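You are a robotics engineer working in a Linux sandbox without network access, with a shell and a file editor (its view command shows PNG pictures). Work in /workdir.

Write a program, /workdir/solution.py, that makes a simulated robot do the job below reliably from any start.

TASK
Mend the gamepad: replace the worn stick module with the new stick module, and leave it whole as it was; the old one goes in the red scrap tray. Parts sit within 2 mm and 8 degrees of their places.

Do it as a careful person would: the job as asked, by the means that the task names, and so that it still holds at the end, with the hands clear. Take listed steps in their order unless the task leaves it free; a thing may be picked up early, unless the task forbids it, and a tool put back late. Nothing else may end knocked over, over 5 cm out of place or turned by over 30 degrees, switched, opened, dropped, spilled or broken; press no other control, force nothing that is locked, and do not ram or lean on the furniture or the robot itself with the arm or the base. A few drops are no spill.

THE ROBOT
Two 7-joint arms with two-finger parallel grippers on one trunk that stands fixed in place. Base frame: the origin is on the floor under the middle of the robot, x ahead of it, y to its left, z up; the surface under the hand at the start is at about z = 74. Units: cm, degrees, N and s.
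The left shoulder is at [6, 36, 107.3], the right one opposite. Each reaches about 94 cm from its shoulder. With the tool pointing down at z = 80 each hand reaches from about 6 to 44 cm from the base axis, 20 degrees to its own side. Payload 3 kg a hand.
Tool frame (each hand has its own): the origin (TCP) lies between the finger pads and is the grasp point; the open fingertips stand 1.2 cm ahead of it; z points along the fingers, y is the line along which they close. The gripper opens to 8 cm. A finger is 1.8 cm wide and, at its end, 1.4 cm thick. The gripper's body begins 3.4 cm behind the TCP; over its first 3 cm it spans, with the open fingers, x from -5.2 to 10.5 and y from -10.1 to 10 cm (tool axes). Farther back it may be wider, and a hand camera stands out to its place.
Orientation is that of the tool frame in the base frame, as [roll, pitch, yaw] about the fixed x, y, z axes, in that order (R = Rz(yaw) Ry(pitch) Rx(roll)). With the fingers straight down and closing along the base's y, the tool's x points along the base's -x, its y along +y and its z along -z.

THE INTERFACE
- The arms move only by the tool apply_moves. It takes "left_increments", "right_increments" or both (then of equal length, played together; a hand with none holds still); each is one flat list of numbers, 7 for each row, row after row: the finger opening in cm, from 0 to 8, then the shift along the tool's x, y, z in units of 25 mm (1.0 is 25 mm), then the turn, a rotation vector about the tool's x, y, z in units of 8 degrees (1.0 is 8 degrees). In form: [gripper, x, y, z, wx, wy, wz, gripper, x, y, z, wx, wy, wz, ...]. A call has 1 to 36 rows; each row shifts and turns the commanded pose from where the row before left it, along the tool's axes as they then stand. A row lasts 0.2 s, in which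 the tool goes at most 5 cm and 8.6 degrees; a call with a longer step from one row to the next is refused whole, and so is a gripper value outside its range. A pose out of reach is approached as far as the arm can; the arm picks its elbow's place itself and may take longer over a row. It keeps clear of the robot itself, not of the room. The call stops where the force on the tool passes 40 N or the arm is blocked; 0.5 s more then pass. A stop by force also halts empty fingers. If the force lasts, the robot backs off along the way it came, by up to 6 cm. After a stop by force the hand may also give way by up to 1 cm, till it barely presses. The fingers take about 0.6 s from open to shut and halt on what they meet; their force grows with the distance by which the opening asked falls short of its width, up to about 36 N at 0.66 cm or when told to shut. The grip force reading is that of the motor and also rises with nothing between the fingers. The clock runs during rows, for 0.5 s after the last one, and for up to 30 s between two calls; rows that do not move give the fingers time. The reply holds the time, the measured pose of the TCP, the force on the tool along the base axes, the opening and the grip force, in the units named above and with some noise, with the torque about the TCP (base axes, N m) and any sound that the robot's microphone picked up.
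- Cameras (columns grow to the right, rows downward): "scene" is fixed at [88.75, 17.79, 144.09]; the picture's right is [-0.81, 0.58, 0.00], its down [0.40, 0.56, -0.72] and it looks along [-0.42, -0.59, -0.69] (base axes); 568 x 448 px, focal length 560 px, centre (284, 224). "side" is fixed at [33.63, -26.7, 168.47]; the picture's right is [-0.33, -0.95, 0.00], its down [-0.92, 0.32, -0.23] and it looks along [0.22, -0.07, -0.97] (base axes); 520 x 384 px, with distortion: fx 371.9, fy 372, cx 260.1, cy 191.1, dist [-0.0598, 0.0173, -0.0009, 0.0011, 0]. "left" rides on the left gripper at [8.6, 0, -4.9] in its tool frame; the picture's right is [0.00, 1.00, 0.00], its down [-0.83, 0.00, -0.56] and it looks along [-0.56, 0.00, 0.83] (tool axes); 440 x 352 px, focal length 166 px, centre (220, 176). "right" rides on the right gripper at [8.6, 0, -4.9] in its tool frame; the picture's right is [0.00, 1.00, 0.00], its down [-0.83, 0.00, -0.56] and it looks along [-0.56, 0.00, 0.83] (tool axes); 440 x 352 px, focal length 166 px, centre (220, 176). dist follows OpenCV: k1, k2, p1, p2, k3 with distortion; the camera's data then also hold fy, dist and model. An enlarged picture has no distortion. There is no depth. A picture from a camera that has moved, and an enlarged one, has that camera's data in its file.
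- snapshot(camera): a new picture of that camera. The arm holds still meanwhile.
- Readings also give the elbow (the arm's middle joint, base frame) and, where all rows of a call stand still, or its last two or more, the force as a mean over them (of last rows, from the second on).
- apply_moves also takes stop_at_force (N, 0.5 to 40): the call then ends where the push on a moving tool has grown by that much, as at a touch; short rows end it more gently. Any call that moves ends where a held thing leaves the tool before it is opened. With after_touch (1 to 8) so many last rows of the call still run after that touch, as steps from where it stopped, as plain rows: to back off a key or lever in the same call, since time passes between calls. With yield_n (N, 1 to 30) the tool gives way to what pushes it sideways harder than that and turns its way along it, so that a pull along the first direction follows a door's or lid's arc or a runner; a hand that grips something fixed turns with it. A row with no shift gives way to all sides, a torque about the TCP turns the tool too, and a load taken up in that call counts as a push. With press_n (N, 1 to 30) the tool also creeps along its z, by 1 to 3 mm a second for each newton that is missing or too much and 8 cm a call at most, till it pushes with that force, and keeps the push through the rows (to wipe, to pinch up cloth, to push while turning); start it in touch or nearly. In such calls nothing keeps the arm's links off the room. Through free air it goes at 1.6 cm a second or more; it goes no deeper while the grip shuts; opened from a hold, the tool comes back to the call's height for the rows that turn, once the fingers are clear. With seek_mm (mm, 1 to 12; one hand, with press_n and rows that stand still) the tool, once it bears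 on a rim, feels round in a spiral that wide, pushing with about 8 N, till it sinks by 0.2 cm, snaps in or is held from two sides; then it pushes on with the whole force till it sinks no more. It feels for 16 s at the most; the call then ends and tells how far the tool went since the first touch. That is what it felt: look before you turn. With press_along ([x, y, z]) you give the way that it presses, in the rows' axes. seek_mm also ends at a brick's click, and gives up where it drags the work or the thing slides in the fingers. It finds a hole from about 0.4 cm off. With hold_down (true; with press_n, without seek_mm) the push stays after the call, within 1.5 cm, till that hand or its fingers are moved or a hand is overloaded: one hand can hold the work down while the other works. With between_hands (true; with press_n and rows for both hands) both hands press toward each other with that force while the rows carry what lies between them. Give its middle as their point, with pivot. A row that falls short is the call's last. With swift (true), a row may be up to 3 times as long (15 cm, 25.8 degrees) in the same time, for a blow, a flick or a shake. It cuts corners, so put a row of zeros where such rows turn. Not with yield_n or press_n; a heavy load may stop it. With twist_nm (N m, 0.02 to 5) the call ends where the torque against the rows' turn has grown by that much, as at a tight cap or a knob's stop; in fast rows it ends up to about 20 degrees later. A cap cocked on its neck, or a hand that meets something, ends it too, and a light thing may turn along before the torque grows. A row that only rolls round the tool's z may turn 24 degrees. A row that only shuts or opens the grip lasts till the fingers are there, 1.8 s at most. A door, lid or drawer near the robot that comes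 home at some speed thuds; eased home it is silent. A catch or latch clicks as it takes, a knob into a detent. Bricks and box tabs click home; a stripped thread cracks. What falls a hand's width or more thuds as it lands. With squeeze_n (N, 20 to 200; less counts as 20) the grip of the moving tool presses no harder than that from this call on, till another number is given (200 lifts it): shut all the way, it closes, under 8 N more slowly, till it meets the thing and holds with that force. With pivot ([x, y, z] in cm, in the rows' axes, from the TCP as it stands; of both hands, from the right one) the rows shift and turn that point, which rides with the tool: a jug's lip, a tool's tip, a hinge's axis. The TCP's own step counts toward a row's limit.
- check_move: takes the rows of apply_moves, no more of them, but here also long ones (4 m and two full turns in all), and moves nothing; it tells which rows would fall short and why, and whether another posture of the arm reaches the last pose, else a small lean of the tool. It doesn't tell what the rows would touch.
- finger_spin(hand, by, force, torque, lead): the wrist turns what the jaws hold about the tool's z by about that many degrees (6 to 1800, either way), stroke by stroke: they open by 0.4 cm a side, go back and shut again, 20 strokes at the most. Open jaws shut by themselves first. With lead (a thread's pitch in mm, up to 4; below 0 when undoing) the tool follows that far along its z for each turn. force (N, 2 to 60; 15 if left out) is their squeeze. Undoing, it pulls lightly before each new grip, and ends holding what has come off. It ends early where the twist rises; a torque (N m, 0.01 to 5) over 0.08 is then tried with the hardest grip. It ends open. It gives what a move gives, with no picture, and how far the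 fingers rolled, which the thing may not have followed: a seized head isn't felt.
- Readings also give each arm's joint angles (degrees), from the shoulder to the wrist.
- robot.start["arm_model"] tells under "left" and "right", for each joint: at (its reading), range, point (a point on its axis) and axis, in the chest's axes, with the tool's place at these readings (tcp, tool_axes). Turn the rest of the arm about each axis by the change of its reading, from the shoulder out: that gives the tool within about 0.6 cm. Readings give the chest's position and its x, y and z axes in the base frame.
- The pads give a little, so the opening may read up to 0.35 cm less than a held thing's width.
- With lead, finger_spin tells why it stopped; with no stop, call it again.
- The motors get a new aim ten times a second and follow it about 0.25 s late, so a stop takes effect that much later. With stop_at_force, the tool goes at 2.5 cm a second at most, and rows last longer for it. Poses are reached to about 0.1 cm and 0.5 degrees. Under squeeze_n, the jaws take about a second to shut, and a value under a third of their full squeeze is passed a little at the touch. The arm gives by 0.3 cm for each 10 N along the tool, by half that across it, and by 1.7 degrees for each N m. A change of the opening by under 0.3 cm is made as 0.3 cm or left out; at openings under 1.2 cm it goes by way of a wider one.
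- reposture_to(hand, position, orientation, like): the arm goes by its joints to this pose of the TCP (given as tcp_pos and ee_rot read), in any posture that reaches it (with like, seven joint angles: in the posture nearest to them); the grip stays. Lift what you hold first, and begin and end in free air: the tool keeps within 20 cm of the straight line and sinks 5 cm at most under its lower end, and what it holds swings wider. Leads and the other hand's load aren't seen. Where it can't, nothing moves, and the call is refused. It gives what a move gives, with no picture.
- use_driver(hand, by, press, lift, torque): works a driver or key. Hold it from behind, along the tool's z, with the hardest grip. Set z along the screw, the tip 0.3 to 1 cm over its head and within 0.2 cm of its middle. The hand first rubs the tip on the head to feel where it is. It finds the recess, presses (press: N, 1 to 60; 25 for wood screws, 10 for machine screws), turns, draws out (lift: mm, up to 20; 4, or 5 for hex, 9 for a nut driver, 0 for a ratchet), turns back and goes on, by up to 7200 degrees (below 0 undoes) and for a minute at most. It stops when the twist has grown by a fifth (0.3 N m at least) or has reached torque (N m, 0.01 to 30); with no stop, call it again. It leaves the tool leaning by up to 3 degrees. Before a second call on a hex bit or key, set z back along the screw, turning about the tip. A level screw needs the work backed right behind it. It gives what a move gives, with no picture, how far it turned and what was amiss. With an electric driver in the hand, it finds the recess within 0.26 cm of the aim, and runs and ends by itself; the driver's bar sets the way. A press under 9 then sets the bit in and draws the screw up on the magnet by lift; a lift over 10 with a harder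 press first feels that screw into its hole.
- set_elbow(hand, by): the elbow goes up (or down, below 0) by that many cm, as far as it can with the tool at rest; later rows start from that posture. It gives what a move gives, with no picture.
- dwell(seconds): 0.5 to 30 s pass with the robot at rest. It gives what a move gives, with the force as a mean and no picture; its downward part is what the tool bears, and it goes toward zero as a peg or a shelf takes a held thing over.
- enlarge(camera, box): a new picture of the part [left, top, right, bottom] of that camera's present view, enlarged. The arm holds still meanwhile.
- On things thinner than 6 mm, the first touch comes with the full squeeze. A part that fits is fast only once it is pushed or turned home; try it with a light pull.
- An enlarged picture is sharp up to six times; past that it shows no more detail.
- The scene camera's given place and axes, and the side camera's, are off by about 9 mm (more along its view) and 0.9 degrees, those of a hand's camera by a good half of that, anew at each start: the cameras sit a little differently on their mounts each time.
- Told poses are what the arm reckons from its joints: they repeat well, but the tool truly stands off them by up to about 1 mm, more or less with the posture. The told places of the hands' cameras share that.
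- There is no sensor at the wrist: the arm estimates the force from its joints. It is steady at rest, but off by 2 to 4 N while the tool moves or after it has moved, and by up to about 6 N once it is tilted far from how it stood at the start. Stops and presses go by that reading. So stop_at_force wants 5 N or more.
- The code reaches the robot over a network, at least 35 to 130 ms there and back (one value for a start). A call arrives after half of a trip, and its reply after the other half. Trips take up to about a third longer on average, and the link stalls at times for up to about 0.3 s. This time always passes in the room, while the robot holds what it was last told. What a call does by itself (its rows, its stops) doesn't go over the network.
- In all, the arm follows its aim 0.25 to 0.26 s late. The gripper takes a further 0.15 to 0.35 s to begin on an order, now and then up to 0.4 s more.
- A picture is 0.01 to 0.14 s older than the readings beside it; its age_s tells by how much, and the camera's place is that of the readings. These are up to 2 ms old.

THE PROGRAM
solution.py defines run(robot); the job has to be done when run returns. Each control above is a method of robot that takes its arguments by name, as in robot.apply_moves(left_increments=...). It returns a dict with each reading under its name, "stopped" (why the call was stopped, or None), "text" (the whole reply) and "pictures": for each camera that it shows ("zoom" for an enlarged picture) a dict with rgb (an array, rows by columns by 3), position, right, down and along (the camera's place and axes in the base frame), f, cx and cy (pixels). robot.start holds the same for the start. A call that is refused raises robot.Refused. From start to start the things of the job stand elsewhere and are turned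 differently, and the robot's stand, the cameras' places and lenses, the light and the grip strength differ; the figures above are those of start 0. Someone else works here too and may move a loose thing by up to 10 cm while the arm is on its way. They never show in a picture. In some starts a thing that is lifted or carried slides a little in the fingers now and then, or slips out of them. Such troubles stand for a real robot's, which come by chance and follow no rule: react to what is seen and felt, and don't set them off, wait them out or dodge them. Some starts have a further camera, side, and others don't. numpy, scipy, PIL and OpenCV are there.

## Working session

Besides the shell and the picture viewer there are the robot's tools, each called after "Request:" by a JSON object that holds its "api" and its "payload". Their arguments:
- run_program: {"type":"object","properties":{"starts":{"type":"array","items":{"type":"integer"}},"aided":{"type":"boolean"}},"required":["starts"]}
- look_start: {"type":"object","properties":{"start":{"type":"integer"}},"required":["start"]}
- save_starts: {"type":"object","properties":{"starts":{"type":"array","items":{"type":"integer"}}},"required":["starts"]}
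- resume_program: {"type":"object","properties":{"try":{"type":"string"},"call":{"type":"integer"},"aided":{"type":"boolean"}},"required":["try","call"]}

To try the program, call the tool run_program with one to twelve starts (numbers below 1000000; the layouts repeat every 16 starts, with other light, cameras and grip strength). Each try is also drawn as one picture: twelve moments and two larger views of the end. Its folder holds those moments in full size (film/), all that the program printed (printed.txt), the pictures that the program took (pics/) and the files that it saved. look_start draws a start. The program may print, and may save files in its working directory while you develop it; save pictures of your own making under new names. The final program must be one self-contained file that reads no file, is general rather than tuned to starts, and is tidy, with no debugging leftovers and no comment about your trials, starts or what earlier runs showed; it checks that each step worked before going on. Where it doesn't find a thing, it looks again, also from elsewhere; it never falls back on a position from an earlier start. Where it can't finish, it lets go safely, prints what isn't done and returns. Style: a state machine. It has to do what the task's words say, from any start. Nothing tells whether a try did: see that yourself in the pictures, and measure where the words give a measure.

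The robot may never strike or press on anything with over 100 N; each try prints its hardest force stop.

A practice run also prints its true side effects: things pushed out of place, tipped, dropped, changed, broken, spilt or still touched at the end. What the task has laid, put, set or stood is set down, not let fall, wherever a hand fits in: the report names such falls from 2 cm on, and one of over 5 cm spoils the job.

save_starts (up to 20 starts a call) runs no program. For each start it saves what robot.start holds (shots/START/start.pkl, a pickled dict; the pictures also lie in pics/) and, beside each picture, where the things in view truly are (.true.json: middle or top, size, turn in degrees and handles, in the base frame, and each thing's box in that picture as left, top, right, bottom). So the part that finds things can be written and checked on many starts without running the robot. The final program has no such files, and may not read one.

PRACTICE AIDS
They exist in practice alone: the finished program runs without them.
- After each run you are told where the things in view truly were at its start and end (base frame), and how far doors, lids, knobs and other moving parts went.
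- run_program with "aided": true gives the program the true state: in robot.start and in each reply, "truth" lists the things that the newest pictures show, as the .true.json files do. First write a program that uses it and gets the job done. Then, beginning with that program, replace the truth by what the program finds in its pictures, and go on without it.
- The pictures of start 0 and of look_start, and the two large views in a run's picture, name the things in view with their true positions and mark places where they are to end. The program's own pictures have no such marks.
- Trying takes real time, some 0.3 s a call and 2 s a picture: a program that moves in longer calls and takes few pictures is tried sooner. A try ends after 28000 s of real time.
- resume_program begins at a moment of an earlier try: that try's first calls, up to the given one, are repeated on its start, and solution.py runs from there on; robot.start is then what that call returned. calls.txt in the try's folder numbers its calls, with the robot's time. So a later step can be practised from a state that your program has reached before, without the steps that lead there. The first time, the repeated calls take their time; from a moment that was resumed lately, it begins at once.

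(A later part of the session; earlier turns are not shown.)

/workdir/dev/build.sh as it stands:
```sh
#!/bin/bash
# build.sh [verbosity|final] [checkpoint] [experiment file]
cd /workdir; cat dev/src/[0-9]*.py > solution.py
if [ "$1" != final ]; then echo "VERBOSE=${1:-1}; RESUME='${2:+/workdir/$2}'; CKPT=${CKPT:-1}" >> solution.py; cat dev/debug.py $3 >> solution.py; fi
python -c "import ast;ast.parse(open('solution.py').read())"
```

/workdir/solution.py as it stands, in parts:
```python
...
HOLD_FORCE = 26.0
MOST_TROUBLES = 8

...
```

View /workdir/dev/v.png

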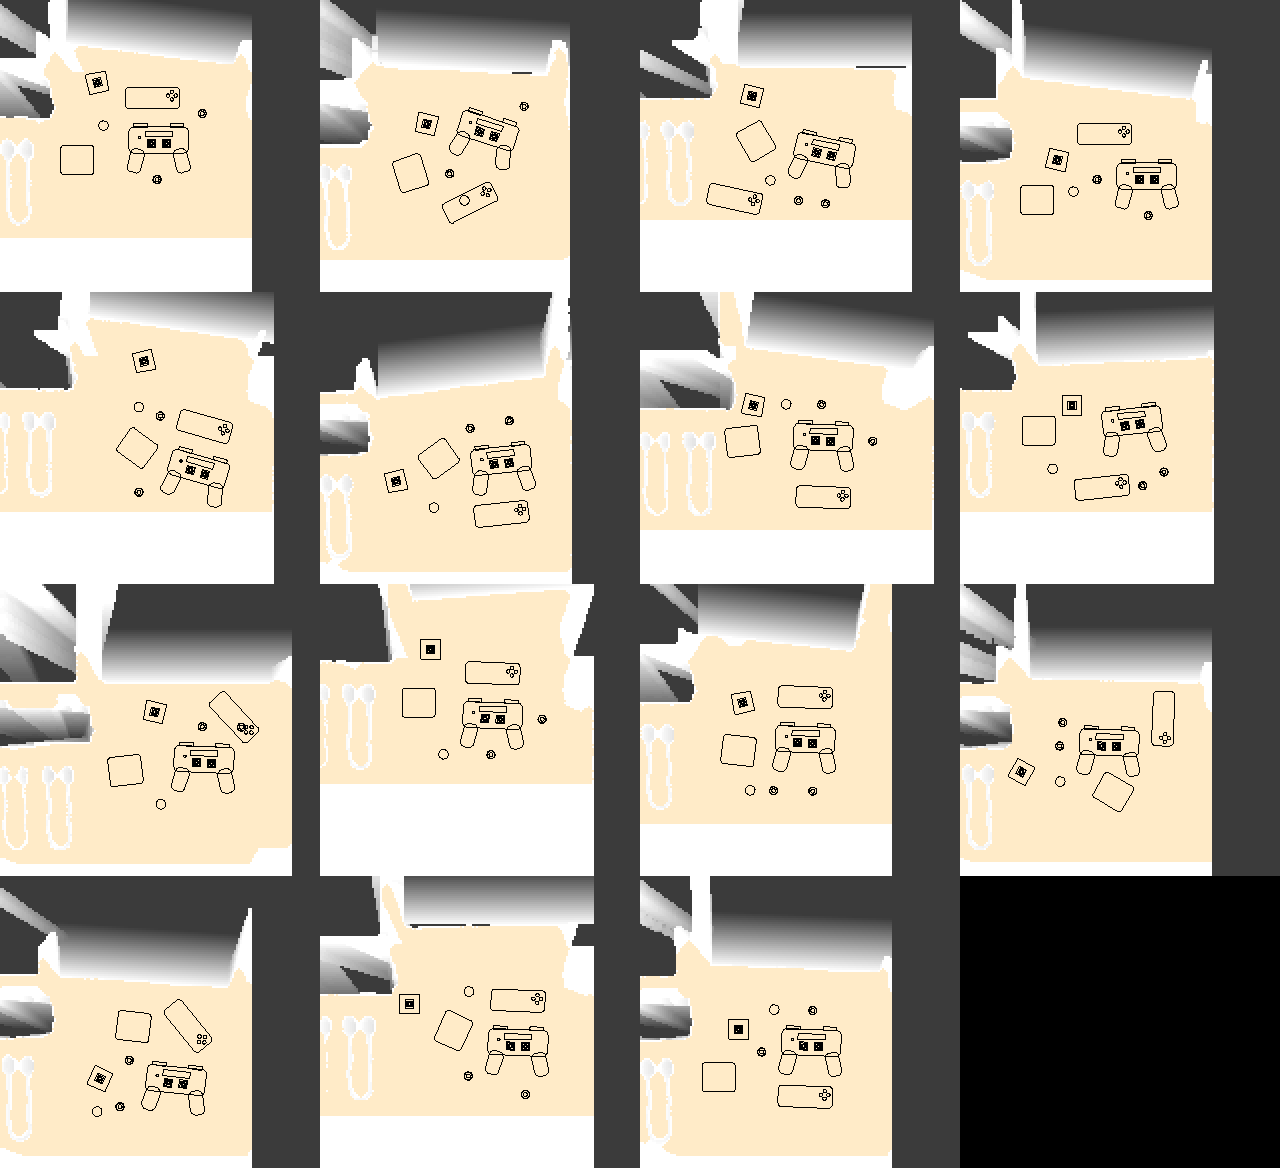

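Request:
{"api": "run_program", "payload": {"starts": [32,41,44,46,33,34,35,36,37,42,43,47], "aided": true}}

```text
start 32: the program ran to its end; ended at 692 s after 451 calls; force stops 0; side effects: none; picture: runs/041_start32/film.png
truly, at the start (base frame, cm): gamepad shell middle [48.5, -26.6, 75.9], turned -104.0 degrees; stick module middle [60.9, -18.2, 76.0], turned -112.0 degrees; faceplate middle [50.5, -27.1, 76.8], turned -104.0 degrees; thumb cap middle [50.0, -25.0, 78.1], turned -104.0 degrees; thumb cap middle [49.1, -28.7, 78.1], turned -104.0 degrees; direction disc middle [52.2, -22.6, 77.7], turned -104.0 degrees; red scrap tray top [65.8, -31.8, 74.4], turned 56.0 degrees; blue plug middle [52.4, -2.4, 74.6], turned -90.0 degrees; blue plug middle [52.4, 2.4, 74.6], turned -90.0 degrees; blue lead middle [41.2, 0.0, 74.3]; orange plug middle [52.4, 8.6, 74.5], turned -90.0 degrees; pink parts holder middle [60.9, -18.2, 74.5], turned -112.0 degrees; orange lead middle [41.2, 11.0, 74.3]; orange plug middle [52.4, 13.4, 74.5], turned -90.0 degrees; green plug middle [52.7, 19.6, 74.6], turned -90.0 degrees; green lead middle [41.2, 22.0, 74.3]
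truly, at the end (base frame, cm): gamepad shell middle [48.5, -27.9, 75.9], turned -105.0 degrees; stick module middle [50.1, -26.4, 76.8], turned -105.0 degrees; faceplate middle [50.4, -28.4, 76.8], turned -105.0 degrees; thumb cap middle [50.1, -26.4, 78.1], turned -105.0 degrees; thumb cap middle [49.1, -30.0, 78.1], turned -105.0 degrees; direction disc middle [52.3, -23.9, 77.7], turned -106.0 degrees; worn stick module middle [65.9, -31.8, 75.8], turned -165.0 degrees; red scrap tray top [65.8, -31.8, 74.4], turned 56.0 degrees; pink parts holder middle [60.9, -18.2, 74.5], turned -112.0 degrees; lens brush middle [42.0, 44.0, 78.4], turned -90.0 degrees; green lead middle [41.2, 22.0, 74.3]; blue plug middle [52.4, -2.4, 74.6], turned -90.0 degrees; red scrap tray middle [65.8, -31.8, 75.0], turned -124.0 degrees; small spray bottle middle [49.0, 44.5, 79.3], turned -90.0 degrees; blue plug middle [52.4, 2.4, 74.6], turned -90.0 degrees; orange lead middle [41.2, 11.0, 74.3]
end; elbow gap 20; cpu 35

start 41: the program ran to its end; ended at 806 s after 542 calls; force stops 1, the hardest at 40 N; side effects: none; picture: runs/041_start41/film.png
truly, at the start (base frame, cm): gamepad shell middle [53.7, -44.4, 75.9], turned -80.0 degrees; stick module middle [63.0, -28.7, 76.0], turned -98.0 degrees; faceplate middle [55.6, -44.0, 76.8], turned -80.0 degrees; thumb cap middle [54.4, -42.3, 78.1], turned -80.0 degrees; thumb cap middle [55.1, -46.0, 78.1], turned -80.0 degrees; direction disc middle [55.4, -39.2, 77.7], turned -80.0 degrees; red scrap tray top [48.2, -21.3, 74.4], turned -87.0 degrees; blue lead middle [36.2, -5.0, 74.3]; blue plug middle [47.5, -7.4, 74.6], turned -90.0 degrees; blue plug middle [47.4, -2.6, 74.6], turned -90.0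 degrees; orange plug middle [47.4, 3.6, 74.5], turned -90.0 degrees; orange lead middle [36.2, 6.0, 74.3]; orange plug middle [47.4, 8.4, 74.5], turned -90.0 degrees; red scrap tray middle [48.2, -21.3, 75.0], turned 93.0 degrees; green plug middle [47.7, 14.6, 74.6], turned -90.0 degrees; green lead middle [36.2, 17.0, 74.3]
truly, at the end (base frame, cm): gamepad shell middle [53.7, -44.3, 75.9], turned -81.0 degrees; stick module middle [54.4, -42.2, 76.8], turned -80.0 degrees; faceplate middle [55.6, -43.9, 76.8], turned -81.0 degrees; thumb cap middle [54.4, -42.2, 78.1], turned -81.0 degrees; thumb cap middle [55.0, -46.0, 78.1], turned -81.0 degrees; direction disc middle [55.4, -39.1, 77.7], turned -81.0 degrees; worn stick module middle [48.3, -21.2, 75.8], turned -122.0 degrees; red scrap tray top [48.2, -21.3, 74.4], turned -87.0 degrees; lens brush middle [37.0, 39.0, 78.4], turned -90.0 degrees; red scrap tray middle [48.2, -21.3, 75.0], turned 93.0 degrees; small spray bottle middle [44.0, 39.5, 79.3], turned -90.0 degrees; green lead middle [36.2, 17.0, 74.3]; pink parts holder middle [63.0, -28.7, 74.5], turned -98.0 degrees; blue plug middle [47.5, -7.4, 74.6], turned -90.0 degrees; green plug middle [47.7, 19.4, 74.6], turned -90.0 degrees; blue plug middle [47.4, -2.6, 74.6], turned -90.0 degrees
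end; elbow gap 23; cpu 46

start 44: the program ran to its end; ended at 734 s after 483 calls; force stops 0; side effects: none; picture: runs/041_start44/film.png
truly, at the start (base frame, cm): gamepad shell middle [59.3, -24.1, 75.9], turned -97.0 degrees; stick module middle [48.1, -5.4, 76.0], turned -119.0 degrees; faceplate middle [61.3, -24.3, 76.8], turned -97.0 degrees; thumb cap middle [60.6, -22.4, 78.1], turned -97.0 degrees; thumb cap middle [60.2, -26.1, 78.1], turned -97.0 degrees; direction disc middle [62.4, -19.6, 77.7], turned -97.0 degrees; red scrap tray top [42.9, -28.2, 74.4], turned -121.0 degrees; wiring chart middle [79.4, 21.5, 92.8], turned -90.0 degrees; red scrap tray middle [42.9, -28.2, 75.0], turned 59.0 degrees; blue plug middle [47.4, 2.6, 74.6], turned -90.0 degrees; blue plug middle [47.4, 7.4, 74.6], turned -90.0 degrees; pink parts holder middle [48.1, -5.4, 74.5], turned -119.0 degrees; orange plug middle [47.4, 13.6, 74.5], turned -90.0 degrees; orange plug middle [47.4, 18.4, 74.5], turned -90.0 degrees; green plug middle [47.7, 24.6, 74.6], turned -90.0 degrees; blue lead middle [36.2, 5.0, 74.3]
truly, at the end (base frame, cm): gamepad shell middle [59.5, -23.9, 75.9], turned -97.0 degrees; stick module middle [60.9, -22.2, 76.8], turned -97.0 degrees; faceplate middle [61.5, -24.2, 76.8], turned -97.0 degrees; thumb cap middle [60.9, -22.2, 78.1], turned -97.0 degrees; thumb cap middle [60.4, -26.0, 78.1], turned -97.0 degrees; direction disc middle [62.7, -19.5, 77.7], turned -97.0 degrees; worn stick module middle [42.8, -28.2, 75.8], turned -92.0 degrees; red scrap tray top [42.9, -28.2, 74.4], turned -121.0 degrees; pink parts holder middle [48.1, -5.4, 74.5], turned -119.0 degrees; green lead middle [36.2, 27.0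, 74.3]; blue plug middle [47.4, 2.6, 74.6], turned -90.0 degrees; orange lead middle [36.2, 16.0, 74.3]; red scrap tray middle [42.9, -28.2, 75.0], turned 59.0 degrees; green plug middle [47.7, 29.4, 74.6], turned -90.0 degrees; green plug middle [47.7, 24.6, 74.6], turned -90.0 degrees; blue plug middle [47.4, 7.4, 74.6], turned -90.0 degrees
end; elbow gap 16; cpu 39

start 46: the program ran to its end; ended at 853 s after 541 calls; force stops 0; side effects: none; picture: runs/041_start46/film.png
truly, at the start (base frame, cm): gamepad shell middle [72.4, -28.4, 75.9], turned -89.0 degrees; stick module middle [63.0, -12.0, 76.0], turned -93.0 degrees; faceplate middle [74.4, -28.4, 76.8], turned -89.0 degrees; thumb cap middle [73.4, -26.5, 78.1], turned -89.0 degrees; thumb cap middle [73.5, -30.3, 78.1], turned -89.0 degrees; direction disc middle [74.9, -23.6, 77.7], turned -89.0 degrees; red scrap tray top [56.4, -23.2, 74.4], turned 159.0 degrees; blue plug middle [57.4, 2.4, 74.6], turned -90.0 degrees; blue plug middle [57.4, -2.4, 74.6], turned -90.0 degrees; orange plug middle [57.4, 8.6, 74.5], turned -90.0 degrees; orange plug middle [57.4, 13.4, 74.5], turned -90.0 degrees; pink parts holder middle [63.0, -12.0, 74.5], turned -93.0 degrees; wiring chart middle [89.4, 16.5, 92.8], turned -90.0 degrees; green plug middle [57.7, 19.6, 74.6], turned -90.0 degrees; blue lead middle [46.2, 0.0, 74.3]; orange lead middle [46.2, 11.0, 74.3]
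truly, at the end (base frame, cm): gamepad shell middle [72.6, -29.1, 75.9], turned -89.0 degrees; stick module middle [73.7, -27.2, 76.8], turned -89.0 degrees; faceplate middle [74.6, -29.0, 76.8], turned -90.0 degrees; thumb cap middle [73.7, -27.1, 78.1], turned -89.0 degrees; thumb cap middle [73.7, -30.9, 78.1], turned -89.0 degrees; direction disc middle [75.1, -24.2, 77.7], turned -90.0 degrees; worn stick module middle [56.4, -23.2, 75.8], turned -92.0 degrees; red scrap tray top [56.4, -23.2, 74.4], turned 159.0 degrees; red scrap tray middle [56.4, -23.2, 75.0], turned -21.0 degrees; pink parts holder middle [63.0, -12.0, 74.5], turned -93.0 degrees; blue plug middle [57.4, -2.4, 74.6], turned -90.0 degrees; green lead middle [46.2, 22.0, 74.3]; blue plug middle [57.4, 2.4, 74.6], turned -90.0 degrees; blue lead middle [46.2, 0.0, 74.3]; orange lead middle [46.2, 11.0, 74.3]; orange plug middle [57.4, 8.6, 74.5], turned -90.0 degrees
#95 take_off: the right cap did not come off
end; elbow gap 18; cpu 42

start 33: the program ran to its end; ended at 824 s after 529 calls; force stops 0; side effects: none; picture: runs/041_start33/film.png
truly, at the start (base frame, cm): gamepad shell middle [57.9, -29.5, 75.9], turned -93.0 degrees; stick module middle [74.2, -14.2, 76.0], turned -85.0 degrees; faceplate middle [59.9, -29.6, 76.8], turned -93.0 degrees; thumb cap middle [59.1, -27.7, 78.1], turned -93.0 degrees; thumb cap middle [58.9, -31.4, 78.1], turned -93.0 degrees; direction disc middle [60.8, -24.8, 77.7], turned -93.0 degrees; red scrap tray top [55.0, -9.5, 74.4], turned 90.0 degrees; blue plug middle [57.4, 2.6, 74.6], turned -90.0 degrees; blue plug middle [57.4, 7.4, 74.6], turned -90.0 degrees; orange plug middle [57.4, 13.6, 74.5], turned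 -90.0 degrees; red scrap tray middle [55.0, -9.5, 75.0], turned -90.0 degrees; blue lead middle [46.2, 5.0, 74.3]; orange plug middle [57.4, 18.4, 74.5], turned -90.0 degrees; orange lead middle [46.2, 16.0, 74.3]; green plug middle [57.7, 24.6, 74.6], turned -90.0 degrees; pink parts holder middle [74.2, -14.2, 74.5], turned -85.0 degrees
truly, at the end (base frame, cm): gamepad shell middle [57.5, -29.6, 75.9], turned -98.0 degrees; stick module middle [58.9, -27.9, 76.8], turned -97.0 degrees; faceplate middle [59.5, -29.9, 76.8], turned -98.0 degrees; thumb cap middle [58.9, -27.9, 78.1], turned -97.0 degrees; thumb cap middle [58.4, -31.7, 78.1], turned -97.0 degrees; direction disc middle [60.8, -25.2, 77.7], turned -99.0 degrees; worn stick module middle [55.1, -9.4, 75.8], turned -128.0 degrees; red scrap tray top [55.0, -9.5, 74.4], turned 90.0 degrees; red scrap tray middle [55.0, -9.5, 75.0], turned -90.0 degrees; pink parts holder middle [74.2, -14.2, 74.5], turned -85.0 degrees; blue plug middle [57.4, 2.6, 74.6], turned -90.0 degrees; green lead middle [46.2, 27.0, 74.3]; blue plug middle [57.4, 7.4, 74.6], turned -90.0 degrees; orange lead middle [46.2, 16.0, 74.3]; blue lead middle [46.2, 5.0, 74.3]; gamepad leaflet middle [90.8, -28.9, 87.3], turned -98.0 degrees
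#64 take_off: the right cap did not come off
#457 take_up: the right cap has been moved
end; elbow gap 16; cpu 39

start 34: the program ran to its end; ended at 687 s after 440 calls; force stops 0; side effects: none; picture: runs/041_start34/film.png
truly, at the start (base frame, cm): gamepad shell middle [60.4, -31.9, 75.9], turned -108.0 degrees; stick module middle [64.2, -17.3, 76.0], turned -109.0 degrees; faceplate middle [62.3, -32.5, 76.8], turned -108.0 degrees; thumb cap middle [62.1, -30.4, 78.1], turned -108.0 degrees; thumb cap middle [60.8, -34.0, 78.1], turned -108.0 degrees; direction disc middle [64.4, -28.1, 77.7], turned -108.0 degrees; red scrap tray top [52.0, -13.0, 74.4], turned 16.0 degrees; blue plug middle [52.4, 2.6, 74.6], turned -90.0 degrees; blue plug middle [52.4, 7.4, 74.6], turned -90.0 degrees; red scrap tray middle [52.0, -13.0, 75.0], turned -164.0 degrees; orange plug middle [52.4, 13.6, 74.5], turned -90.0 degrees; blue lead middle [41.2, 5.0, 74.3]; pink parts holder middle [64.2, -17.3, 74.5], turned -109.0 degrees; orange plug middle [52.4, 18.4, 74.5], turned -90.0 degrees; orange lead middle [41.2, 16.0, 74.3]; green plug middle [52.7, 24.6, 74.6], turned -90.0 degrees
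truly, at the end (base frame, cm): gamepad shell middle [60.0, -31.6, 75.9], turned -107.0 degrees; stick module middle [61.6, -30.0, 76.8], turned -106.0 degrees; faceplate middle [61.9, -32.1, 76.8], turned -107.0 degrees; thumb cap middle [61.6, -30.0, 78.1], turned -107.0 degrees; thumb cap middle [60.5, -33.7, 78.1], turned -107.0 degrees; direction disc middle [63.9, -27.7, 77.7], turned -108.0 degrees; worn stick module middle [51.9, -12.8, 75.8], turned -109.0 degrees; red scrap tray top [52.0, -13.0, 74.4], turned 16.0 degrees; red scrap tray middle [52.0, -13.0, 75.0], turned -164.0 degrees; pink parts holder middle [64.1, -17.2, 74.5], turned -106.0 degrees; green lead middle [41.2, 27.0, 74.3]; blue plug middle [52.4, 2.6, 74.6], turned -90.0 degrees; orange lead middle [41.2, 16.0, 74.3]; blue plug middle [52.4, 7.4, 74.6], turned -90.0 degrees; blue lead middle [41.2, 5.0, 74.3]; green plug middle [52.7, 29.4, 74.6], turned -90.0 degrees
end; elbow gap 15; cpu 33

start 35: the program ran to its end; ended at 779 s after 506 calls; force stops 0; side effects: none; picture: runs/041_start35/film.png
truly, at the start (base frame, cm): gamepad shell middle [67.4, -40.4, 75.9], turned -100.0 degrees; stick module middle [71.1, -18.0, 76.0], turned -96.0 degrees; faceplate middle [69.4, -40.7, 76.8], turned -100.0 degrees; thumb cap middle [68.8, -38.7, 78.1], turned -100.0 degrees; thumb cap middle [68.2, -42.4, 78.1], turned -100.0 degrees; direction disc middle [70.8, -36.1, 77.7], turned -100.0 degrees; red scrap tray top [59.5, -19.1, 74.4], turned -149.0 degrees; blue lead middle [51.2, 0.0, 74.3]; blue plug middle [62.4, -2.4, 74.6], turned -90.0 degrees; blue plug middle [62.4, 2.4, 74.6], turned -90.0 degrees; orange lead middle [51.2, 11.0, 74.3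]; orange plug middle [62.4, 8.6, 74.5], turned -90.0 degrees; red scrap tray middle [59.5, -19.1, 75.0], turned 31.0 degrees; orange plug middle [62.4, 13.4, 74.5], turned -90.0 degrees; green plug middle [62.7, 19.6, 74.6], turned -90.0 degrees; green lead middle [51.2, 22.0, 74.3]
truly, at the end (base frame, cm): gamepad shell middle [67.0, -40.0, 75.9], turned -101.0 degrees; stick module middle [68.4, -38.3, 76.8], turned -100.0 degrees; faceplate middle [69.0, -40.4, 76.8], turned -101.0 degrees; thumb cap middle [68.4, -38.3, 78.1], turned -74.0 degrees; thumb cap middle [67.7, -42.1, 78.1], turned -100.0 degrees; direction disc middle [70.4, -35.7, 77.7], turned -100.0 degrees; worn stick module middle [59.5, -19.0, 75.8], turned -100.0 degrees; red scrap tray top [59.5, -19.1, 74.4], turned -149.0 degrees; red scrap tray middle [59.5, -19.1, 75.0], turned 31.0 degrees; pink parts holder middle [71.1, -18.0, 74.5], turned -96.0 degrees; blue plug middle [62.4, -2.4, 74.6], turned -90.0 degrees; gamepad leaflet middle [87.5, -35.8, 87.3], turned -91.0 degrees; blue plug middle [62.4, 2.4, 74.6], turned -90.0 degrees; lens brush middle [52.0, 44.0, 78.4], turned -90.0 degrees; blue lead middle [51.2, 0.0, 74.3]; green lead middle [51.2, 22.0, 74.3]
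end; elbow gap 21; cpu 40

start 36: the program ran to its end; ended at 556 s after 413 calls; force stops 0; side effects: none; picture: runs/041_start36/film.png
truly, at the start (base frame, cm): gamepad shell middle [49.1, -36.5, 75.9], turned -90.0 degrees; stick module middle [55.1, -14.4, 76.0], turned -103.0 degrees; faceplate middle [51.1, -36.5, 76.8], turned -90.0 degrees; thumb cap middle [50.2, -34.6, 78.1], turned -90.0 degrees; thumb cap middle [50.2, -38.4, 78.1], turned -90.0 degrees; direction disc middle [51.7, -31.7, 77.7], turned -90.0 degrees; red scrap tray top [45.0, -9.5, 74.4], turned 90.0 degrees; pink parts holder middle [55.1, -14.4, 74.5], turned -103.0 degrees; red scrap tray middle [45.0, -9.5, 75.0], turned -90.0 degrees; blue plug middle [47.4, 2.6, 74.6], turned -90.0 degrees; blue plug middle [47.4, 7.4, 74.6], turned -90.0 degrees; blue lead middle [36.2, 5.0, 74.3]; orange plug middle [47.4, 13.6, 74.5], turned -90.0 degrees; gamepad leaflet middle [82.1, -28.2, 87.3], turned -97.0 degrees; orange plug middle [47.4, 18.4, 74.5], turned -90.0 degrees; orange lead middle [36.2, 16.0, 74.3]
truly, at the end (base frame, cm): gamepad shell middle [49.7, -37.1, 75.9], turned -96.0 degrees; stick module middle [50.4, -34.7, 77.2], turned 46.0 degrees; stick module middle [50.5, -39.1, 76.8], turned -96.0 degrees; faceplate middle [61.5, -25.9, 74.6], turned -90.0 degrees; thumb cap middle [50.3, -24.0, 74.9], turned -90.0 degrees; thumb cap middle [41.1, -36.9, 74.9], turned -45.0 degrees; direction disc middle [44.1, -22.8, 74.4], turned -45.0 degrees; worn stick module middle [45.0, -9.4, 75.8], turned -124.0 degrees; red scrap tray top [45.0, -9.5, 74.4], turned 90.0 degrees; red scrap tray middle [45.0, -9.5, 75.0], turned -90.0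 degrees; green lead middle [36.2, 27.0, 74.3]; pink parts holder middle [55.1, -14.4, 74.5], turned -103.0 degrees; blue plug middle [47.4, 2.6, 74.6], turned -90.0 degrees; lens brush middle [37.0, 49.0, 78.4], turned -90.0 degrees; orange lead middle [36.2, 16.0, 74.3]; blue plug middle [47.4, 7.4, 74.6], turned -90.0 degrees
#268 fit: the right hand fell short
#268 LOST new module (50.28 -34.83 77.26 y-90.7 t0.2) pad (50.99 -36.56 74.02 y-90.6 t0.0)
#293 choose: the new module is nowhere to be seen
#313 choose: the new module is nowhere to be seen
#333 choose: the new module is nowhere to be seen
#353 choose: the new module is nowhere to be seen
#373 choose: the new module is nowhere to be seen
#393 choose: the new module is nowhere to be seen
#413 choose: the new module is nowhere to be seen
#413 not done: the new module is not on the pad
#413 not done: the right cap is not on the pad
#413 not done: the left cap is not on the pad
#413 not done: the direction disc is not on the pad
#413 not done: the faceplate is not on the pad
end; elbow gap 16; cpu 44

start 37: the program ran to its end; ended at 799 s after 537 calls; force stops 0; side effects: none; picture: runs/041_start37/film.png
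truly, at the start (base frame, cm): gamepad shell middle [68.8, -41.3, 75.9], turned -117.0 degrees; stick module middle [77.6, -25.7, 76.0], turned -71.0 degrees; faceplate middle [70.6, -42.3, 76.8], turned -117.0 degrees; thumb cap middle [70.6, -40.1, 78.1], turned -117.0 degrees; thumb cap middle [68.9, -43.5, 78.1], turned -117.0 degrees; direction disc middle [73.3, -38.2, 77.7], turned -117.0 degrees; red scrap tray top [56.0, -24.2, 74.4], turned 54.0 degrees; blue lead middle [51.2, 0.0, 74.3]; blue plug middle [62.4, -2.4, 74.6], turned -90.0 degrees; red scrap tray middle [56.0, -24.2, 75.0], turned -126.0 degrees; blue plug middle [62.4, 2.4, 74.6], turned -90.0 degrees; orange lead middle [51.2, 11.0, 74.3]; orange plug middle [62.4, 8.6, 74.5], turned -90.0 degrees; orange plug middle [62.4, 13.4, 74.5], turned -90.0 degrees; green lead middle [51.2, 22.0, 74.3]; green plug middle [62.7, 19.6, 74.6], turned -90.0 degrees
truly, at the end (base frame, cm): gamepad shell middle [69.1, -42.2, 75.9], turned -119.0 degrees; stick module middle [71.0, -41.1, 76.8], turned -118.0 degrees; faceplate middle [70.9, -43.2, 76.8], turned -119.0 degrees; thumb cap middle [71.0, -41.1, 78.1], turned -119.0 degrees; thumb cap middle [69.1, -44.4, 78.1], turned -119.0 degrees; direction disc middle [73.7, -39.3, 77.7], turned -119.0 degrees; worn stick module middle [55.9, -24.2, 75.8], turned -93.0 degrees; red scrap tray top [56.0, -24.2, 74.4], turned 54.0 degrees; red scrap tray middle [56.0, -24.2, 75.0], turned -126.0 degrees; pink parts holder middle [77.8, -25.7, 74.5], turned -72.0 degrees; blue plug middle [62.4, -2.4, 74.6], turned -90.0 degrees; blue plug middle [62.4, 2.4, 74.6], turned -90.0 degrees; green lead middle [51.2, 22.0, 74.3]; blue lead middle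 [51.2, 0.0, 74.3]; gamepad leaflet middle [95.2, -33.9, 87.3], turned -98.0 degrees; orange plug middle [62.4, 8.6, 74.5], turned -90.0 degrees
#46 calibrate: the views of the pad do not agree
end; elbow gap 18; cpu 46

start 42: the program ran to its end; ended at 737 s after 499 calls; force stops 0; side effects: none; picture: runs/041_start42/film.png
truly, at the start (base frame, cm): gamepad shell middle [69.0, -42.3, 75.9], turned -21.0 degrees; stick module middle [78.5, -17.3, 76.0], turned -90.0 degrees; faceplate middle [69.7, -40.5, 76.8], turned -21.0 degrees; thumb cap middle [67.6, -40.6, 78.1], turned -21.0 degrees; thumb cap middle [71.2, -42.0, 78.1], turned -21.0 degrees; direction disc middle [65.4, -38.2, 77.7], turned -21.0 degrees; red scrap tray top [65.0, -14.5, 74.4], turned 90.0 degrees; blue lead middle [56.2, 0.0, 74.3]; red scrap tray middle [65.0, -14.5, 75.0], turned -90.0 degrees; blue plug middle [67.4, -2.4, 74.6], turned -90.0 degrees; orange lead middle [56.2, 11.0, 74.3]; blue plug middle [67.4, 2.4, 74.6], turned -90.0 degrees; orange plug middle [67.4, 8.6, 74.5], turned -90.0 degrees; orange plug middle [67.4, 13.4, 74.5], turned -90.0 degrees; green lead middle [56.2, 22.0, 74.3]; pink parts holder middle [78.5, -17.3, 74.5], turned -90.0 degrees
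truly, at the end (base frame, cm): gamepad shell middle [69.2, -41.1, 75.9], turned -21.0 degrees; stick module middle [67.8, -39.4, 76.8], turned -21.0 degrees; faceplate middle [69.9, -39.2, 76.8], turned -22.0 degrees; thumb cap middle [67.8, -39.4, 78.1], turned -21.0 degrees; thumb cap middle [71.3, -40.8, 78.1], turned -21.0 degrees; direction disc middle [65.7, -36.9, 77.7], turned -10.0 degrees; worn stick module middle [65.1, -14.3, 75.8], turned -123.0 degrees; red scrap tray top [65.0, -14.5, 74.4], turned 90.0 degrees; red scrap tray middle [65.0, -14.5, 75.0], turned -90.0 degrees; pink parts holder middle [78.5, -17.3, 74.5], turned -90.0 degrees; blue plug middle [67.4, -2.4, 74.6], turned -90.0 degrees; blue plug middle [67.4, 2.4, 74.6], turned -90.0 degrees; blue lead middle [56.2, 0.0, 74.3]; lens brush middle [57.0, 44.0, 78.4], turned -90.0 degrees; orange plug middle [67.4, 8.6, 74.5], turned -90.0 degrees; green lead middle [56.2, 22.0, 74.3]
solution.py:1442: RuntimeWarning: Mean of empty slice.
  sh,cl=v.edges(sp,N,C,max(2.5,0.09*sc.mean()))
  ret = ret.dtype.type(ret / rcount)
#362 take_up: the direction disc has been moved
end; elbow gap 16; cpu 39

start 43: the program ran to its end; ended at 776 s after 503 calls; force stops 0; side effects: none; picture: runs/041_start43/film.png
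truly, at the start (base frame, cm): gamepad shell middle [62.6, -32.9, 75.9], turned -39.0 degrees; stick module middle [65.4, -15.4, 76.0], turned -74.0 degrees; faceplate middle [63.9, -31.4, 76.8], turned -39.0 degrees; thumb cap middle [61.9, -30.8, 78.1], turned -39.0 degrees; thumb cap middle [64.8, -33.3, 78.1], turned -39.0 degrees; direction disc middle [60.6, -27.8, 77.7], turned -39.0 degrees; red scrap tray top [53.2, -14.4, 74.4], turned 83.0 degrees; blue plug middle [57.4, 2.6, 74.6], turned -90.0 degrees; blue plug middle [57.4, 7.4, 74.6], turned -90.0 degrees; blue lead middle [46.2, 5.0, 74.3]; orange plug middle [57.4, 13.6, 74.5], turned -90.0 degrees; red scrap tray middle [53.2, -14.4, 75.0], turned -97.0 degrees; orange lead middle [46.2, 16.0, 74.3]; orange plug middle [57.4, 18.4, 74.5], turned -90.0 degrees; pink parts holder middle [65.4, -15.4, 74.5], turned -74.0 degrees; green plug middle [57.7, 24.6, 74.6], turned -90.0 degrees
truly, at the end (base frame, cm): gamepad shell middle [62.1, -32.9, 75.9], turned -40.0 degrees; stick module middle [61.3, -30.8, 76.8], turned -40.0 degrees; faceplate middle [63.4, -31.4, 76.8], turned -40.0 degrees; thumb cap middle [61.3, -30.8, 78.1], turned -10.0 degrees; thumb cap middle [64.3, -33.3, 78.1], turned -21.0 degrees; direction disc middle [60.1, -27.8, 77.7], turned -31.0 degrees; worn stick module middle [53.2, -14.4, 75.8], turned -93.0 degrees; red scrap tray top [53.2, -14.4, 74.4], turned 83.0 degrees; pink parts holder middle [65.4, -15.4, 74.5], turned -74.0 degrees; red scrap tray middle [53.2, -14.4, 75.0], turned -97.0 degrees; blue plug middle [57.4, 2.6, 74.6], turned -90.0 degrees; green lead middle [46.2, 27.0, 74.3]; blue plug middle [57.4, 7.4, 74.6], turned -90.0 degrees; orange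 lead middle [46.2, 16.0, 74.3]; gamepad leaflet middle [90.0, -23.4, 87.3], turned -96.0 degrees; blue lead middle [46.2, 5.0, 74.3]
#318 fit: the faceplate has shifted in the fingers
end; elbow gap 18; cpu 39

start 47: the program ran to its end; ended at 705 s after 502 calls; force stops 0; side effects: none; picture: runs/041_start47/film.png
truly, at the start (base frame, cm): gamepad shell middle [51.7, -30.5, 75.9], turned -117.0 degrees; stick module middle [57.0, -14.7, 76.0], turned -91.0 degrees; faceplate middle [53.4, -31.4, 76.8], turned -117.0 degrees; thumb cap middle [53.5, -29.3, 78.1], turned -117.0 degrees; thumb cap middle [51.8, -32.7, 78.1], turned -117.0 degrees; direction disc middle [56.2, -27.5, 77.7], turned -117.0 degrees; red scrap tray top [45.0, -9.5, 74.4], turned 90.0 degrees; red scrap tray middle [45.0, -9.5, 75.0], turned -90.0 degrees; blue plug middle [47.4, 2.6, 74.6], turned -90.0 degrees; pink parts holder middle [57.0, -14.7, 74.5], turned -91.0 degrees; blue plug middle [47.4, 7.4, 74.6], turned -90.0 degrees; blue lead middle [36.2, 5.0, 74.3]; orange plug middle [47.4, 13.6, 74.5], turned -90.0 degrees; orange plug middle [47.4, 18.4, 74.5], turned -90.0 degrees; orange lead middle [36.2, 16.0, 74.3]
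truly, at the end (base frame, cm): gamepad shell middle [51.2, -32.5, 75.9], turned -92.0 degrees; stick module middle [52.3, -30.6, 76.9], turned -92.0 degrees; stick module middle [52.2, -34.4, 76.8], turned -92.0 degrees; faceplate middle [56.1, -32.2, 77.2], turned -61.0 degrees; thumb cap middle [51.2, -20.5, 74.9], turned -91.0 degrees; thumb cap middle [61.7, -33.3, 74.9], turned -47.0 degrees; direction disc middle [61.8, -23.7, 74.4], turned -137.0 degrees; worn stick module middle [45.1, -9.4, 75.8], turned -122.0 degrees; red scrap tray top [45.0, -9.5, 74.4], turned 90.0 degrees; green lead middle [36.2, 27.0, 74.3]; red scrap tray middle [45.0, -9.5, 75.0], turned -90.0 degrees; pink parts holder middle [57.0, -14.7, 74.5], turned -91.0 degrees; blue plug middle [47.4, 2.6, 74.6], turned -90.0 degrees; lens brush middle [37.0, 49.0, 78.4], turned -90.0 degrees; orange lead middle [36.2, 16.0, 74.3]; blue plug middle [47.4, 7.4, 74.6], turned -90.0 degrees
#328 fit: the faceplate has shifted in the fingers
#363 fit: the faceplate is no longer in the fingers
#363 LOST faceplate (53.24 -32.62 79.09 y-91.4 t0.2) pad (53.21 -32.60 74.08 y-91.8 t0.0)
#389 choose: the faceplate is nowhere to be seen
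#410 choose: the faceplate is nowhere to be seen
#439 choose: the gamepad is nowhere to be seen
#460 choose: the faceplate is nowhere to be seen
#481 choose: the faceplate is nowhere to be seen
#502 choose: the faceplate is nowhere to be seen
#502 not done: the right cap is not on the pad
#502 not done: the left cap is not on the pad
#502 not done: the direction disc is not on the pad
#502 not done: the faceplate is not on the pad
end; elbow gap 16; cpu 78
```

```bash
cd /workdir && cut -c1-210 runs/041_start36/log.txt | sed -n '/> take_up new/,/> choose new/p' | head -30; echo =====47; cut -c1-210 runs/041_start47/log.txt | sed -n '/> take_up faceplate/,/LOST/p' | head -50
```

```text
> take_up new module #246 t399 elb 16
   f26 fit holder (55.06 -14.35 74.02 y-103.3 t0.0) d [-0.32 -0.    0.  ] [ 0.   0.  -1.3] holde 1.00 new m 0.83 all 0.91 T[ 0. -0.] y-103.0 t0 
> fit new module #261 t420 elb 16
fit: the right hand fell short
LOST new module (50.28 -34.83 77.26 y-90.7 t0.2) pad (50.99 -36.56 74.02 y-90.6 t0.0)
> recover new module #268 t428 elb 16
> choose new module #271 t434 elb 16
=====47
> take_up faceplate #307 t487 elb 16
   f32 fit faceplate (40.02 -32.95 74.08 y-91.8 t0.0) d [-0.07 -0.01  0.  ] [0.  0.  0.1] facep 1.00 all 1.00 T[-0.  0.] y-92.0 t0 
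> fit faceplate #321 t508 elb 16
   f33 fit gamepad (53.20 -32.58 74.08 y-91.8 t0.0) d [-0.01 -0.01  0.  ] [ 0.  0. -0.] new m 1.00 gamep 1.00 old m 1.00 all 1.00 T[-0.  0.] y-92.0 t0 
   f34 HAND faceplate (53.31 -32.60 79.12 y-91.8 t0.2) d [ 0.03  0.02 -0.  ] [-0.  -0.2 -0. ] facep 0.45 all 0.45 T[-0.   0.1 -0.3] y-92.0 t2 
   f35 HAND faceplate (53.32 -32.60 78.80 y-91.9 t2.3) d [ 0.02  0.03 -0.32] [ 0.1 -2.3 -0.1] facep 0.88 all 0.88 T[-0.   0.1 -0. ] y-92.0 t2 
   f36 HAND faceplate (53.32 -32.59 78.80 y-91.9 t2.3) d [0.01 0.03 0.18] [ 0.1 -2.3 -0.1] facep 0.88 all 0.88 T[-0.   0.1 -0. ] y-92.0 t2 
   f37 HAND faceplate (53.32 -32.60 78.80 y-91.9 t2.3) d [-0.48  0.03 -0.12] [ 0.1 -2.3 -0.1] facep 0.88 all 0.88 T[-0.   0.1 -0. ] y-92.0 t2 
   f38 HAND faceplate (53.32 -32.59 78.80 y-91.9 t2.3) d [ 0.52  0.03 -0.12] [ 0.1 -2.3 -0.1] facep 0.88 all 0.88 T[-0.   0.1 -0. ] y-92.0 t2 
fit: the faceplate has shifted in the fingers
> recover faceplate #328 t515 elb 16
> park faceplate #329 t517 elb 16
   f39 HAND faceplate (53.30 -32.61 80.78 y-91.9 t2.3) d [-0. -0. -0.] [-0.1 -0.   0. ] facep 0.86 all 0.86 T[-0.   0.1 -0. ] y-92.0 t2 
   f40 fit faceplate (38.32 -23.63 74.08 y-92.1 t0.0) d [-0.   -0.01  0.  ] [ 0.   0.  -0.2] facep 0.99 all 0.99 T[-0.  0.] y-92.0 t0 
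> choose faceplate #338 t532 elb 16
> take_up faceplate #344 t540 elb 16
   f41 fit faceplate (38.32 -23.63 74.08 y-92.1 t0.0) d [-0.    0.01  0.  ] [ 0.  0. -0.] facep 0.93 all 0.93 T[-0.  0.] y-92.0 t0 
> fit faceplate #358 t560 elb 16
   f42 fit gamepad (53.21 -32.60 74.08 y-91.8 t0.0) d [0.02 0.01 0.  ] [0. 0. 0.] new m 0.97 gamep 1.00 old m 1.00 all 1.00 T[-0.  0.] y-92.0 t0 
fit: the faceplate is no longer in the fingers
LOST faceplate (53.24 -32.62 79.09 y-91.4 t0.2) pad (53.21 -32.60 74.08 y-91.8 t0.0)
```

```bash
cd /workdir && echo ====41; grep -n -B6 -A3 "HARD" runs/041_start41/log.txt | cut -c1-250; echo ====46; grep -B5 -A10 "did not come off" runs/041_start46/log.txt | cut -c1-200; echo ====33; grep -B3 "did not come off" runs/041_start33/log.txt | cut -c1-200; echo ===37; grep -B7 "do not agree" runs/041_start37/log.txt | cut -c1-220; echo; for s in 32 33 34 35 36 41 42 43 44 46 47; do sed -n '/> calibrate/,/> choose/p' runs/041_start$s/log.txt | grep fit | tail -4 | sed 's/.*\[\(.*\)\]$/\1/' | awk '{printf "%s ",$6}'; echo -n "| "; done
```

```text
====41
====46
> choose right cap #74 t118 elb 23
> take_off right cap #79 t128 elb 23
   f9 fit gamepad (54.81 -38.71 73.98 y-91.3 t0.0) d [-0.04 -0.1   0.  ] [0.  0.  0.2] gamep 0.80 direc 0.86 left  1.00 right 0.96 facep 1.00 all 0.95 T[ 0.1 -0.1] y-92.0 t0 
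   #93 r [53.84, -40.62, 78.99] [-179.6, -0.1, -91.5] F [-1.6, 0.6, 0.8] w 1.75 E [ 25 -37 134]  {} heard: pop
   #94 r [53.84, -40.58, 79.28] [-179.6, -0.2, -91.4] F [-0.9, 0.7, -3.2] w 1.75 E [ 25 -36 134]  {} heard: snap
take_off: the right cap did not come off
> recover right cap #95 t152 elb 21
> choose right cap #98 t157 elb 21
> take_off right cap #103 t164 elb 21
   f10 fit gamepad (54.80 -38.69 73.98 y-91.4 t0.0) d [-0.02 -0.01  0.  ] [ 0.   0.  -0.1] gamep 1.00 direc 0.91 left  0.86 right 1.00 facep 1.00 all 0.98 T[ 0.1 -0.2] y-92.0 t0 
   #121 l [44.19, -32.79, 78.1] [-173.5, 26.6, 94.5] F [-0.7, -0.1, 1.6] w 7.99 E [ 23  10 117]  {} stopped in row 16 (left hand): TOUCH
   #122 l [44.17, -32.85, 77.83] [-175.9, 27.1, 94.0] F [-11.0, 9.1, 25.3] w 7.87 E [ 23  10 117]  {'press_n': 26.0} 
   #123 r [53.83, -40.56, 80.03] [-179.9, 20.1, -79.3] F [0.4, 0.2, -0.7] w 1.76 E [ 25 -40 133]  {} heard: pop
> park right cap #131 t216 elb 18
   f11 HAND right cap (53.87 -40.43 79.08 y-91.4 t1.5) d [-0.14 -0.04  0.03] [-0.3  1.3  0. ] right 0.89 all 0.89 T[ 0.  -0.3  0.1] y-92.0 t0 
   f12 fit right cap (41.87 -40.55 73.98 y-90.9 t0.0) d [0.11 0.02 0.  ] [ 0.  0. -0.] right 1.00 all 1.00 T[ 0.  -0.2] y-91.0 t0 
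====33
> choose  #44 t66 elb 20
> take_off right cap #49 t76 elb 20
   f7 fit gamepad (60.02 -29.55 74.04 y-93.7 t0.0) d [-0.    0.07  0.  ] [ 0.  0. -0.] gamep 0.63 direc 0.96 left  1.00 right 0.94 facep 1.00 all 0.94 T[-0.1 -0.1] y-93.0 t0 
take_off: the right cap did not come off
===37
> calibrate  #19 t32 elb 23
   f1 fit gamepad (70.91 -42.80 74.03 y-117.7 t0.0) d [-0.46  0.39  0.  ] [0.  0.  2.3] gamep 0.97 direc 0.89 left  1.00 right 0.88 facep 1.00 all 0.97 T[-0.3  0.6] y-117.0 t0 [-0.01  0.02 -0.37 -0.49 -0.11 -0.06]
   f2 fit gamepad (70.57 -42.08 74.03 y-117.6 t0.0) d [-0.48 -0.63  0.  ] [0.  0.  0.1] gamep 0.95 direc 0.96 left  0.98 right 0.96 facep 1.00 all 0.98 T[ 0.  -0.1] y-117.0 t0 [ 0.61 -0.15 -0.47 -0.26  0.07 -0.05]
   f3 fit gamepad (70.57 -42.10 74.03 y-117.4 t0.0) d [0.01 0.01 0.  ] [0.  0.  0.1] gamep 0.97 direc 0.93 left  0.99 right 0.98 facep 0.98 all 0.97 T[ 0.  -0.1] y-117.0 t0 [ 0.22 -0.11 -0.47 -0.19  0.68  0.19]
   f4 fit gamepad (70.55 -42.11 74.03 y-117.4 t0.0) d [ 0.01 -0.01  0.  ] [0.  0.  0.1] gamep 0.95 direc 0.95 left  0.99 right 0.98 facep 0.99 all 0.98 T[ 0.  -0.1] y-117.0 t0 [ 0.29  0.03 -0.43  0.08  0.61  0.04]
   f5 fit gamepad (70.54 -42.11 74.03 y-115.6 t0.0) d [ 0.   -0.01  0.  ] [0.  0.  1.8] gamep 0.95 direc 0.96 left  0.99 right 0.98 facep 0.99 all 0.98 T[ 0.1 -0.1] y-117.0 t0 [ 0.18  0.01 -0.44  0.04  1.56 -1.48]
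   f6 fit gamepad (70.56 -42.15 74.03 y-116.8 t0.0) d [0.03 0.03 0.  ] [ 0.   0.  -1.3] gamep 0.87 direc 0.95 left  1.00 right 0.97 facep 0.95 all 0.94 T[ 0.  -0.1] y-117.0 t0 [ 0.41 -0.07 -0.48 -0.05  0.62 -0.52]
calibrate: the views of the pad do not agree

-0.05 -0.13 -0.12 -0.21 | -0.12 -0.36 -0.51 -0.14 | -0.31 -0.79 -0.81 -1.07 | 0.04 0.02 0.07 0.38 | -0. 0.15 0.09 0.32 | -0.27 -0.35 -0.42 -0.19 | 0.08 -0.41 -0.43 -0.18 | 0.3 0.54 0.71 0.52 | -0.2 -0.16 -0.29 -0.03 | -0.68 -0.59 -0.58 -0.56 | -0.18 -0.12 -0.29 -0.03 | 
```

```bash
cd /workdir && grep -n "stopped\|pop\|snap" runs/041_start41/log.txt | grep -v TOUCH | cut -c1-260; sed -n 258,270p runs/041_start36/calls.txt; sed -n 356,365p runs/041_start47/calls.txt; dev/build.sh 2 runs/041_start36/ck_261.pkl; sed -i 's/^MOST_TROUBLES = 8/MOST_TROUBLES = 1/' solution.py
```

```text
3:   #20 r [39.69, -37.03, 75.25] [-179.9, 0.0, 180.0] F [1.1, 1.0, -0.1] w 0.99 E [ 24 -36 135]  {} stopped in row 12 (right hand): the force on the tool passed its limit at 40 N (the readings are from after the stop)
18:   #95 r [50.12, -42.85, 79.41] [179.8, -0.4, -92.3] F [0.4, -1.1, -1.2] w 1.75 E [ 23 -39 135]  {} heard: pop
25:   #131 r [50.25, -39.17, 79.5] [179.8, -0.1, -92.6] F [0.6, -0.6, -0.7] w 1.75 E [ 23 -36 135]  {} heard: pop
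34:   #168 r [51.77, -36.23, 79.7] [-179.9, 20.7, -50.0] F [0.3, 0.0, -2.3] w 2.27 E [ 25 -38 133]  {} heard: pop
44:   #213 r [50.93, -41.83, 78.72] [180.0, 20.2, -92.1] F [0.9, -0.4, -1.9] w 5.35 E [ 25 -40 134]  {} heard: pop
57:   #265 r [50.13, -39.17, 79.62] [-180.0, 20.0, -52.3] F [0.4, 0.4, -2.1] w 0.46 E [ 25 -38 134]  {} heard: pop
73:   #351 r [50.19, -38.85, 77.6] [-179.5, -0.6, -92.4] F [0.5, 0.8, 1.5] w 1.88 E [ 25 -37 134]  {'press_n': 8.0, 'seek_mm': 3.0} the right tool went since the first touch: [0.03, 0.27, -0.6] | heard: snap | stopped in row 3 (right hand): it sank and bears a
83:   #390 r [50.99, -41.44, 77.6] [-179.7, 0.3, -92.9] F [-9.0, 0.6, 29.2] w 5.36 E [ 25 -36 133]  {'press_n': 30.0} heard: snap
92:   #423 r [51.96, -36.15, 78.61] [179.9, -0.6, -92.7] F [-4.5, -1.0, 15.9] w 2.3 E [ 25 -35 134]  {'press_n': 18.0} heard: snap
101:   #462 r [50.32, -38.94, 79.07] [-179.9, -0.6, -92.9] F [-4.1, -0.1, 17.4] w 1.75 E [ 24 -37 135]  {'press_n': 18.0} heard: snap
109:   #504 r [50.14, -42.78, 79.1] [179.7, 0.0, -92.5] F [-5.2, 0.3, 18.9] w 1.75 E [ 24 -38 135]  {'press_n': 18.0} heard: snap
258 414.2 s apply_moves
259 416.2 s apply_moves
260 418.6 s apply_moves
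261 420.2 s apply_moves
262 421.1 s apply_moves
263 423.4 s apply_moves
264 424.4 s apply_moves
265 425.9 s apply_moves
266 426.8 s apply_moves
267 427.6 s apply_moves
268 428.4 s apply_moves
269 431.8 s apply_moves
270 433.2 s apply_moves
356 556.1 s apply_moves
357 558.5 s apply_moves
358 560.1 s apply_moves
359 561.1 s apply_moves
360 563.3 s apply_moves
361 564.4 s dwell
362 564.5 s enlarge
363 566.4 s apply_moves
364 569.0 s apply_moves
365 570.4 s apply_moves
```

Request:
{"api": "resume_program", "payload": {"try": "041_start36", "call": 261, "aided": true}}

```text
start 36: the program ran to its end; ended at 429 s after 7 calls; force stops 0; side effects: gp module left is still touched; picture: runs/042_start36/film.png
truly, at the start (base frame, cm): gamepad shell middle [49.1, -36.5, 75.9], turned -90.0 degrees; stick module middle [55.1, -14.4, 76.0], turned -103.0 degrees; faceplate middle [51.1, -36.5, 76.8], turned -90.0 degrees; thumb cap middle [50.2, -34.6, 78.1], turned -90.0 degrees; thumb cap middle [50.2, -38.4, 78.1], turned -90.0 degrees; direction disc middle [51.7, -31.7, 77.7], turned -90.0 degrees; red scrap tray top [45.0, -9.5, 74.4], turned 90.0 degrees; pink parts holder middle [55.1, -14.4, 74.5], turned -103.0 degrees; red scrap tray middle [45.0, -9.5, 75.0], turned -90.0 degrees; blue plug middle [47.4, 2.6, 74.6], turned -90.0 degrees; blue plug middle [47.4, 7.4, 74.6], turned -90.0 degrees; blue lead middle [36.2, 5.0, 74.3]; orange plug middle [47.4, 13.6, 74.5], turned -90.0 degrees; gamepad leaflet middle [82.1, -28.2, 87.3], turned -97.0 degrees; orange plug middle [47.4, 18.4, 74.5], turned -90.0 degrees; orange lead middle [36.2, 16.0, 74.3]
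truly, at the end (base frame, cm): gamepad shell middle [50.3, -36.4, 75.9], turned -101.0 degrees; stick module middle [50.2, -33.2, 77.4], turned -91.0 degrees; stick module middle [51.0, -38.5, 76.8], turned -101.0 degrees; faceplate middle [61.5, -25.9, 74.6], turned -90.0 degrees; thumb cap middle [50.3, -24.0, 74.9], turned -90.0 degrees; thumb cap middle [41.1, -36.9, 74.9], turned -45.0 degrees; direction disc middle [44.1, -22.8, 74.4], turned -45.0 degrees; worn stick module middle [45.0, -9.4, 75.8], turned -124.0 degrees; red scrap tray top [45.0, -9.5, 74.4], turned 90.0 degrees; pink parts holder middle [55.1, -14.4, 74.5], turned -103.0 degrees; red scrap tray middle [45.0, -9.5, 75.0], turned -90.0 degrees; gamepad leaflet middle [82.1, -28.2, 87.3], turned -97.0 degrees; green lead middle [36.2, 27.0, 74.3]; orange lead middle [36.2, 16.0, 74.3]; blue plug middle [47.4, 2.6, 74.6], turned -90.0 degrees; green plug middle [47.7, 29.4, 74.6], turned -90.0 degrees
#268 fit: the right hand fell short
#268 not done: the new module is not on the pad
#268 not done: the right cap is not on the pad
#268 not done: the left cap is not on the pad
#268 not done: the direction disc is not on the pad
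#268 not done: the faceplate is not on the pad
end; elbow gap 17; cpu 1
```

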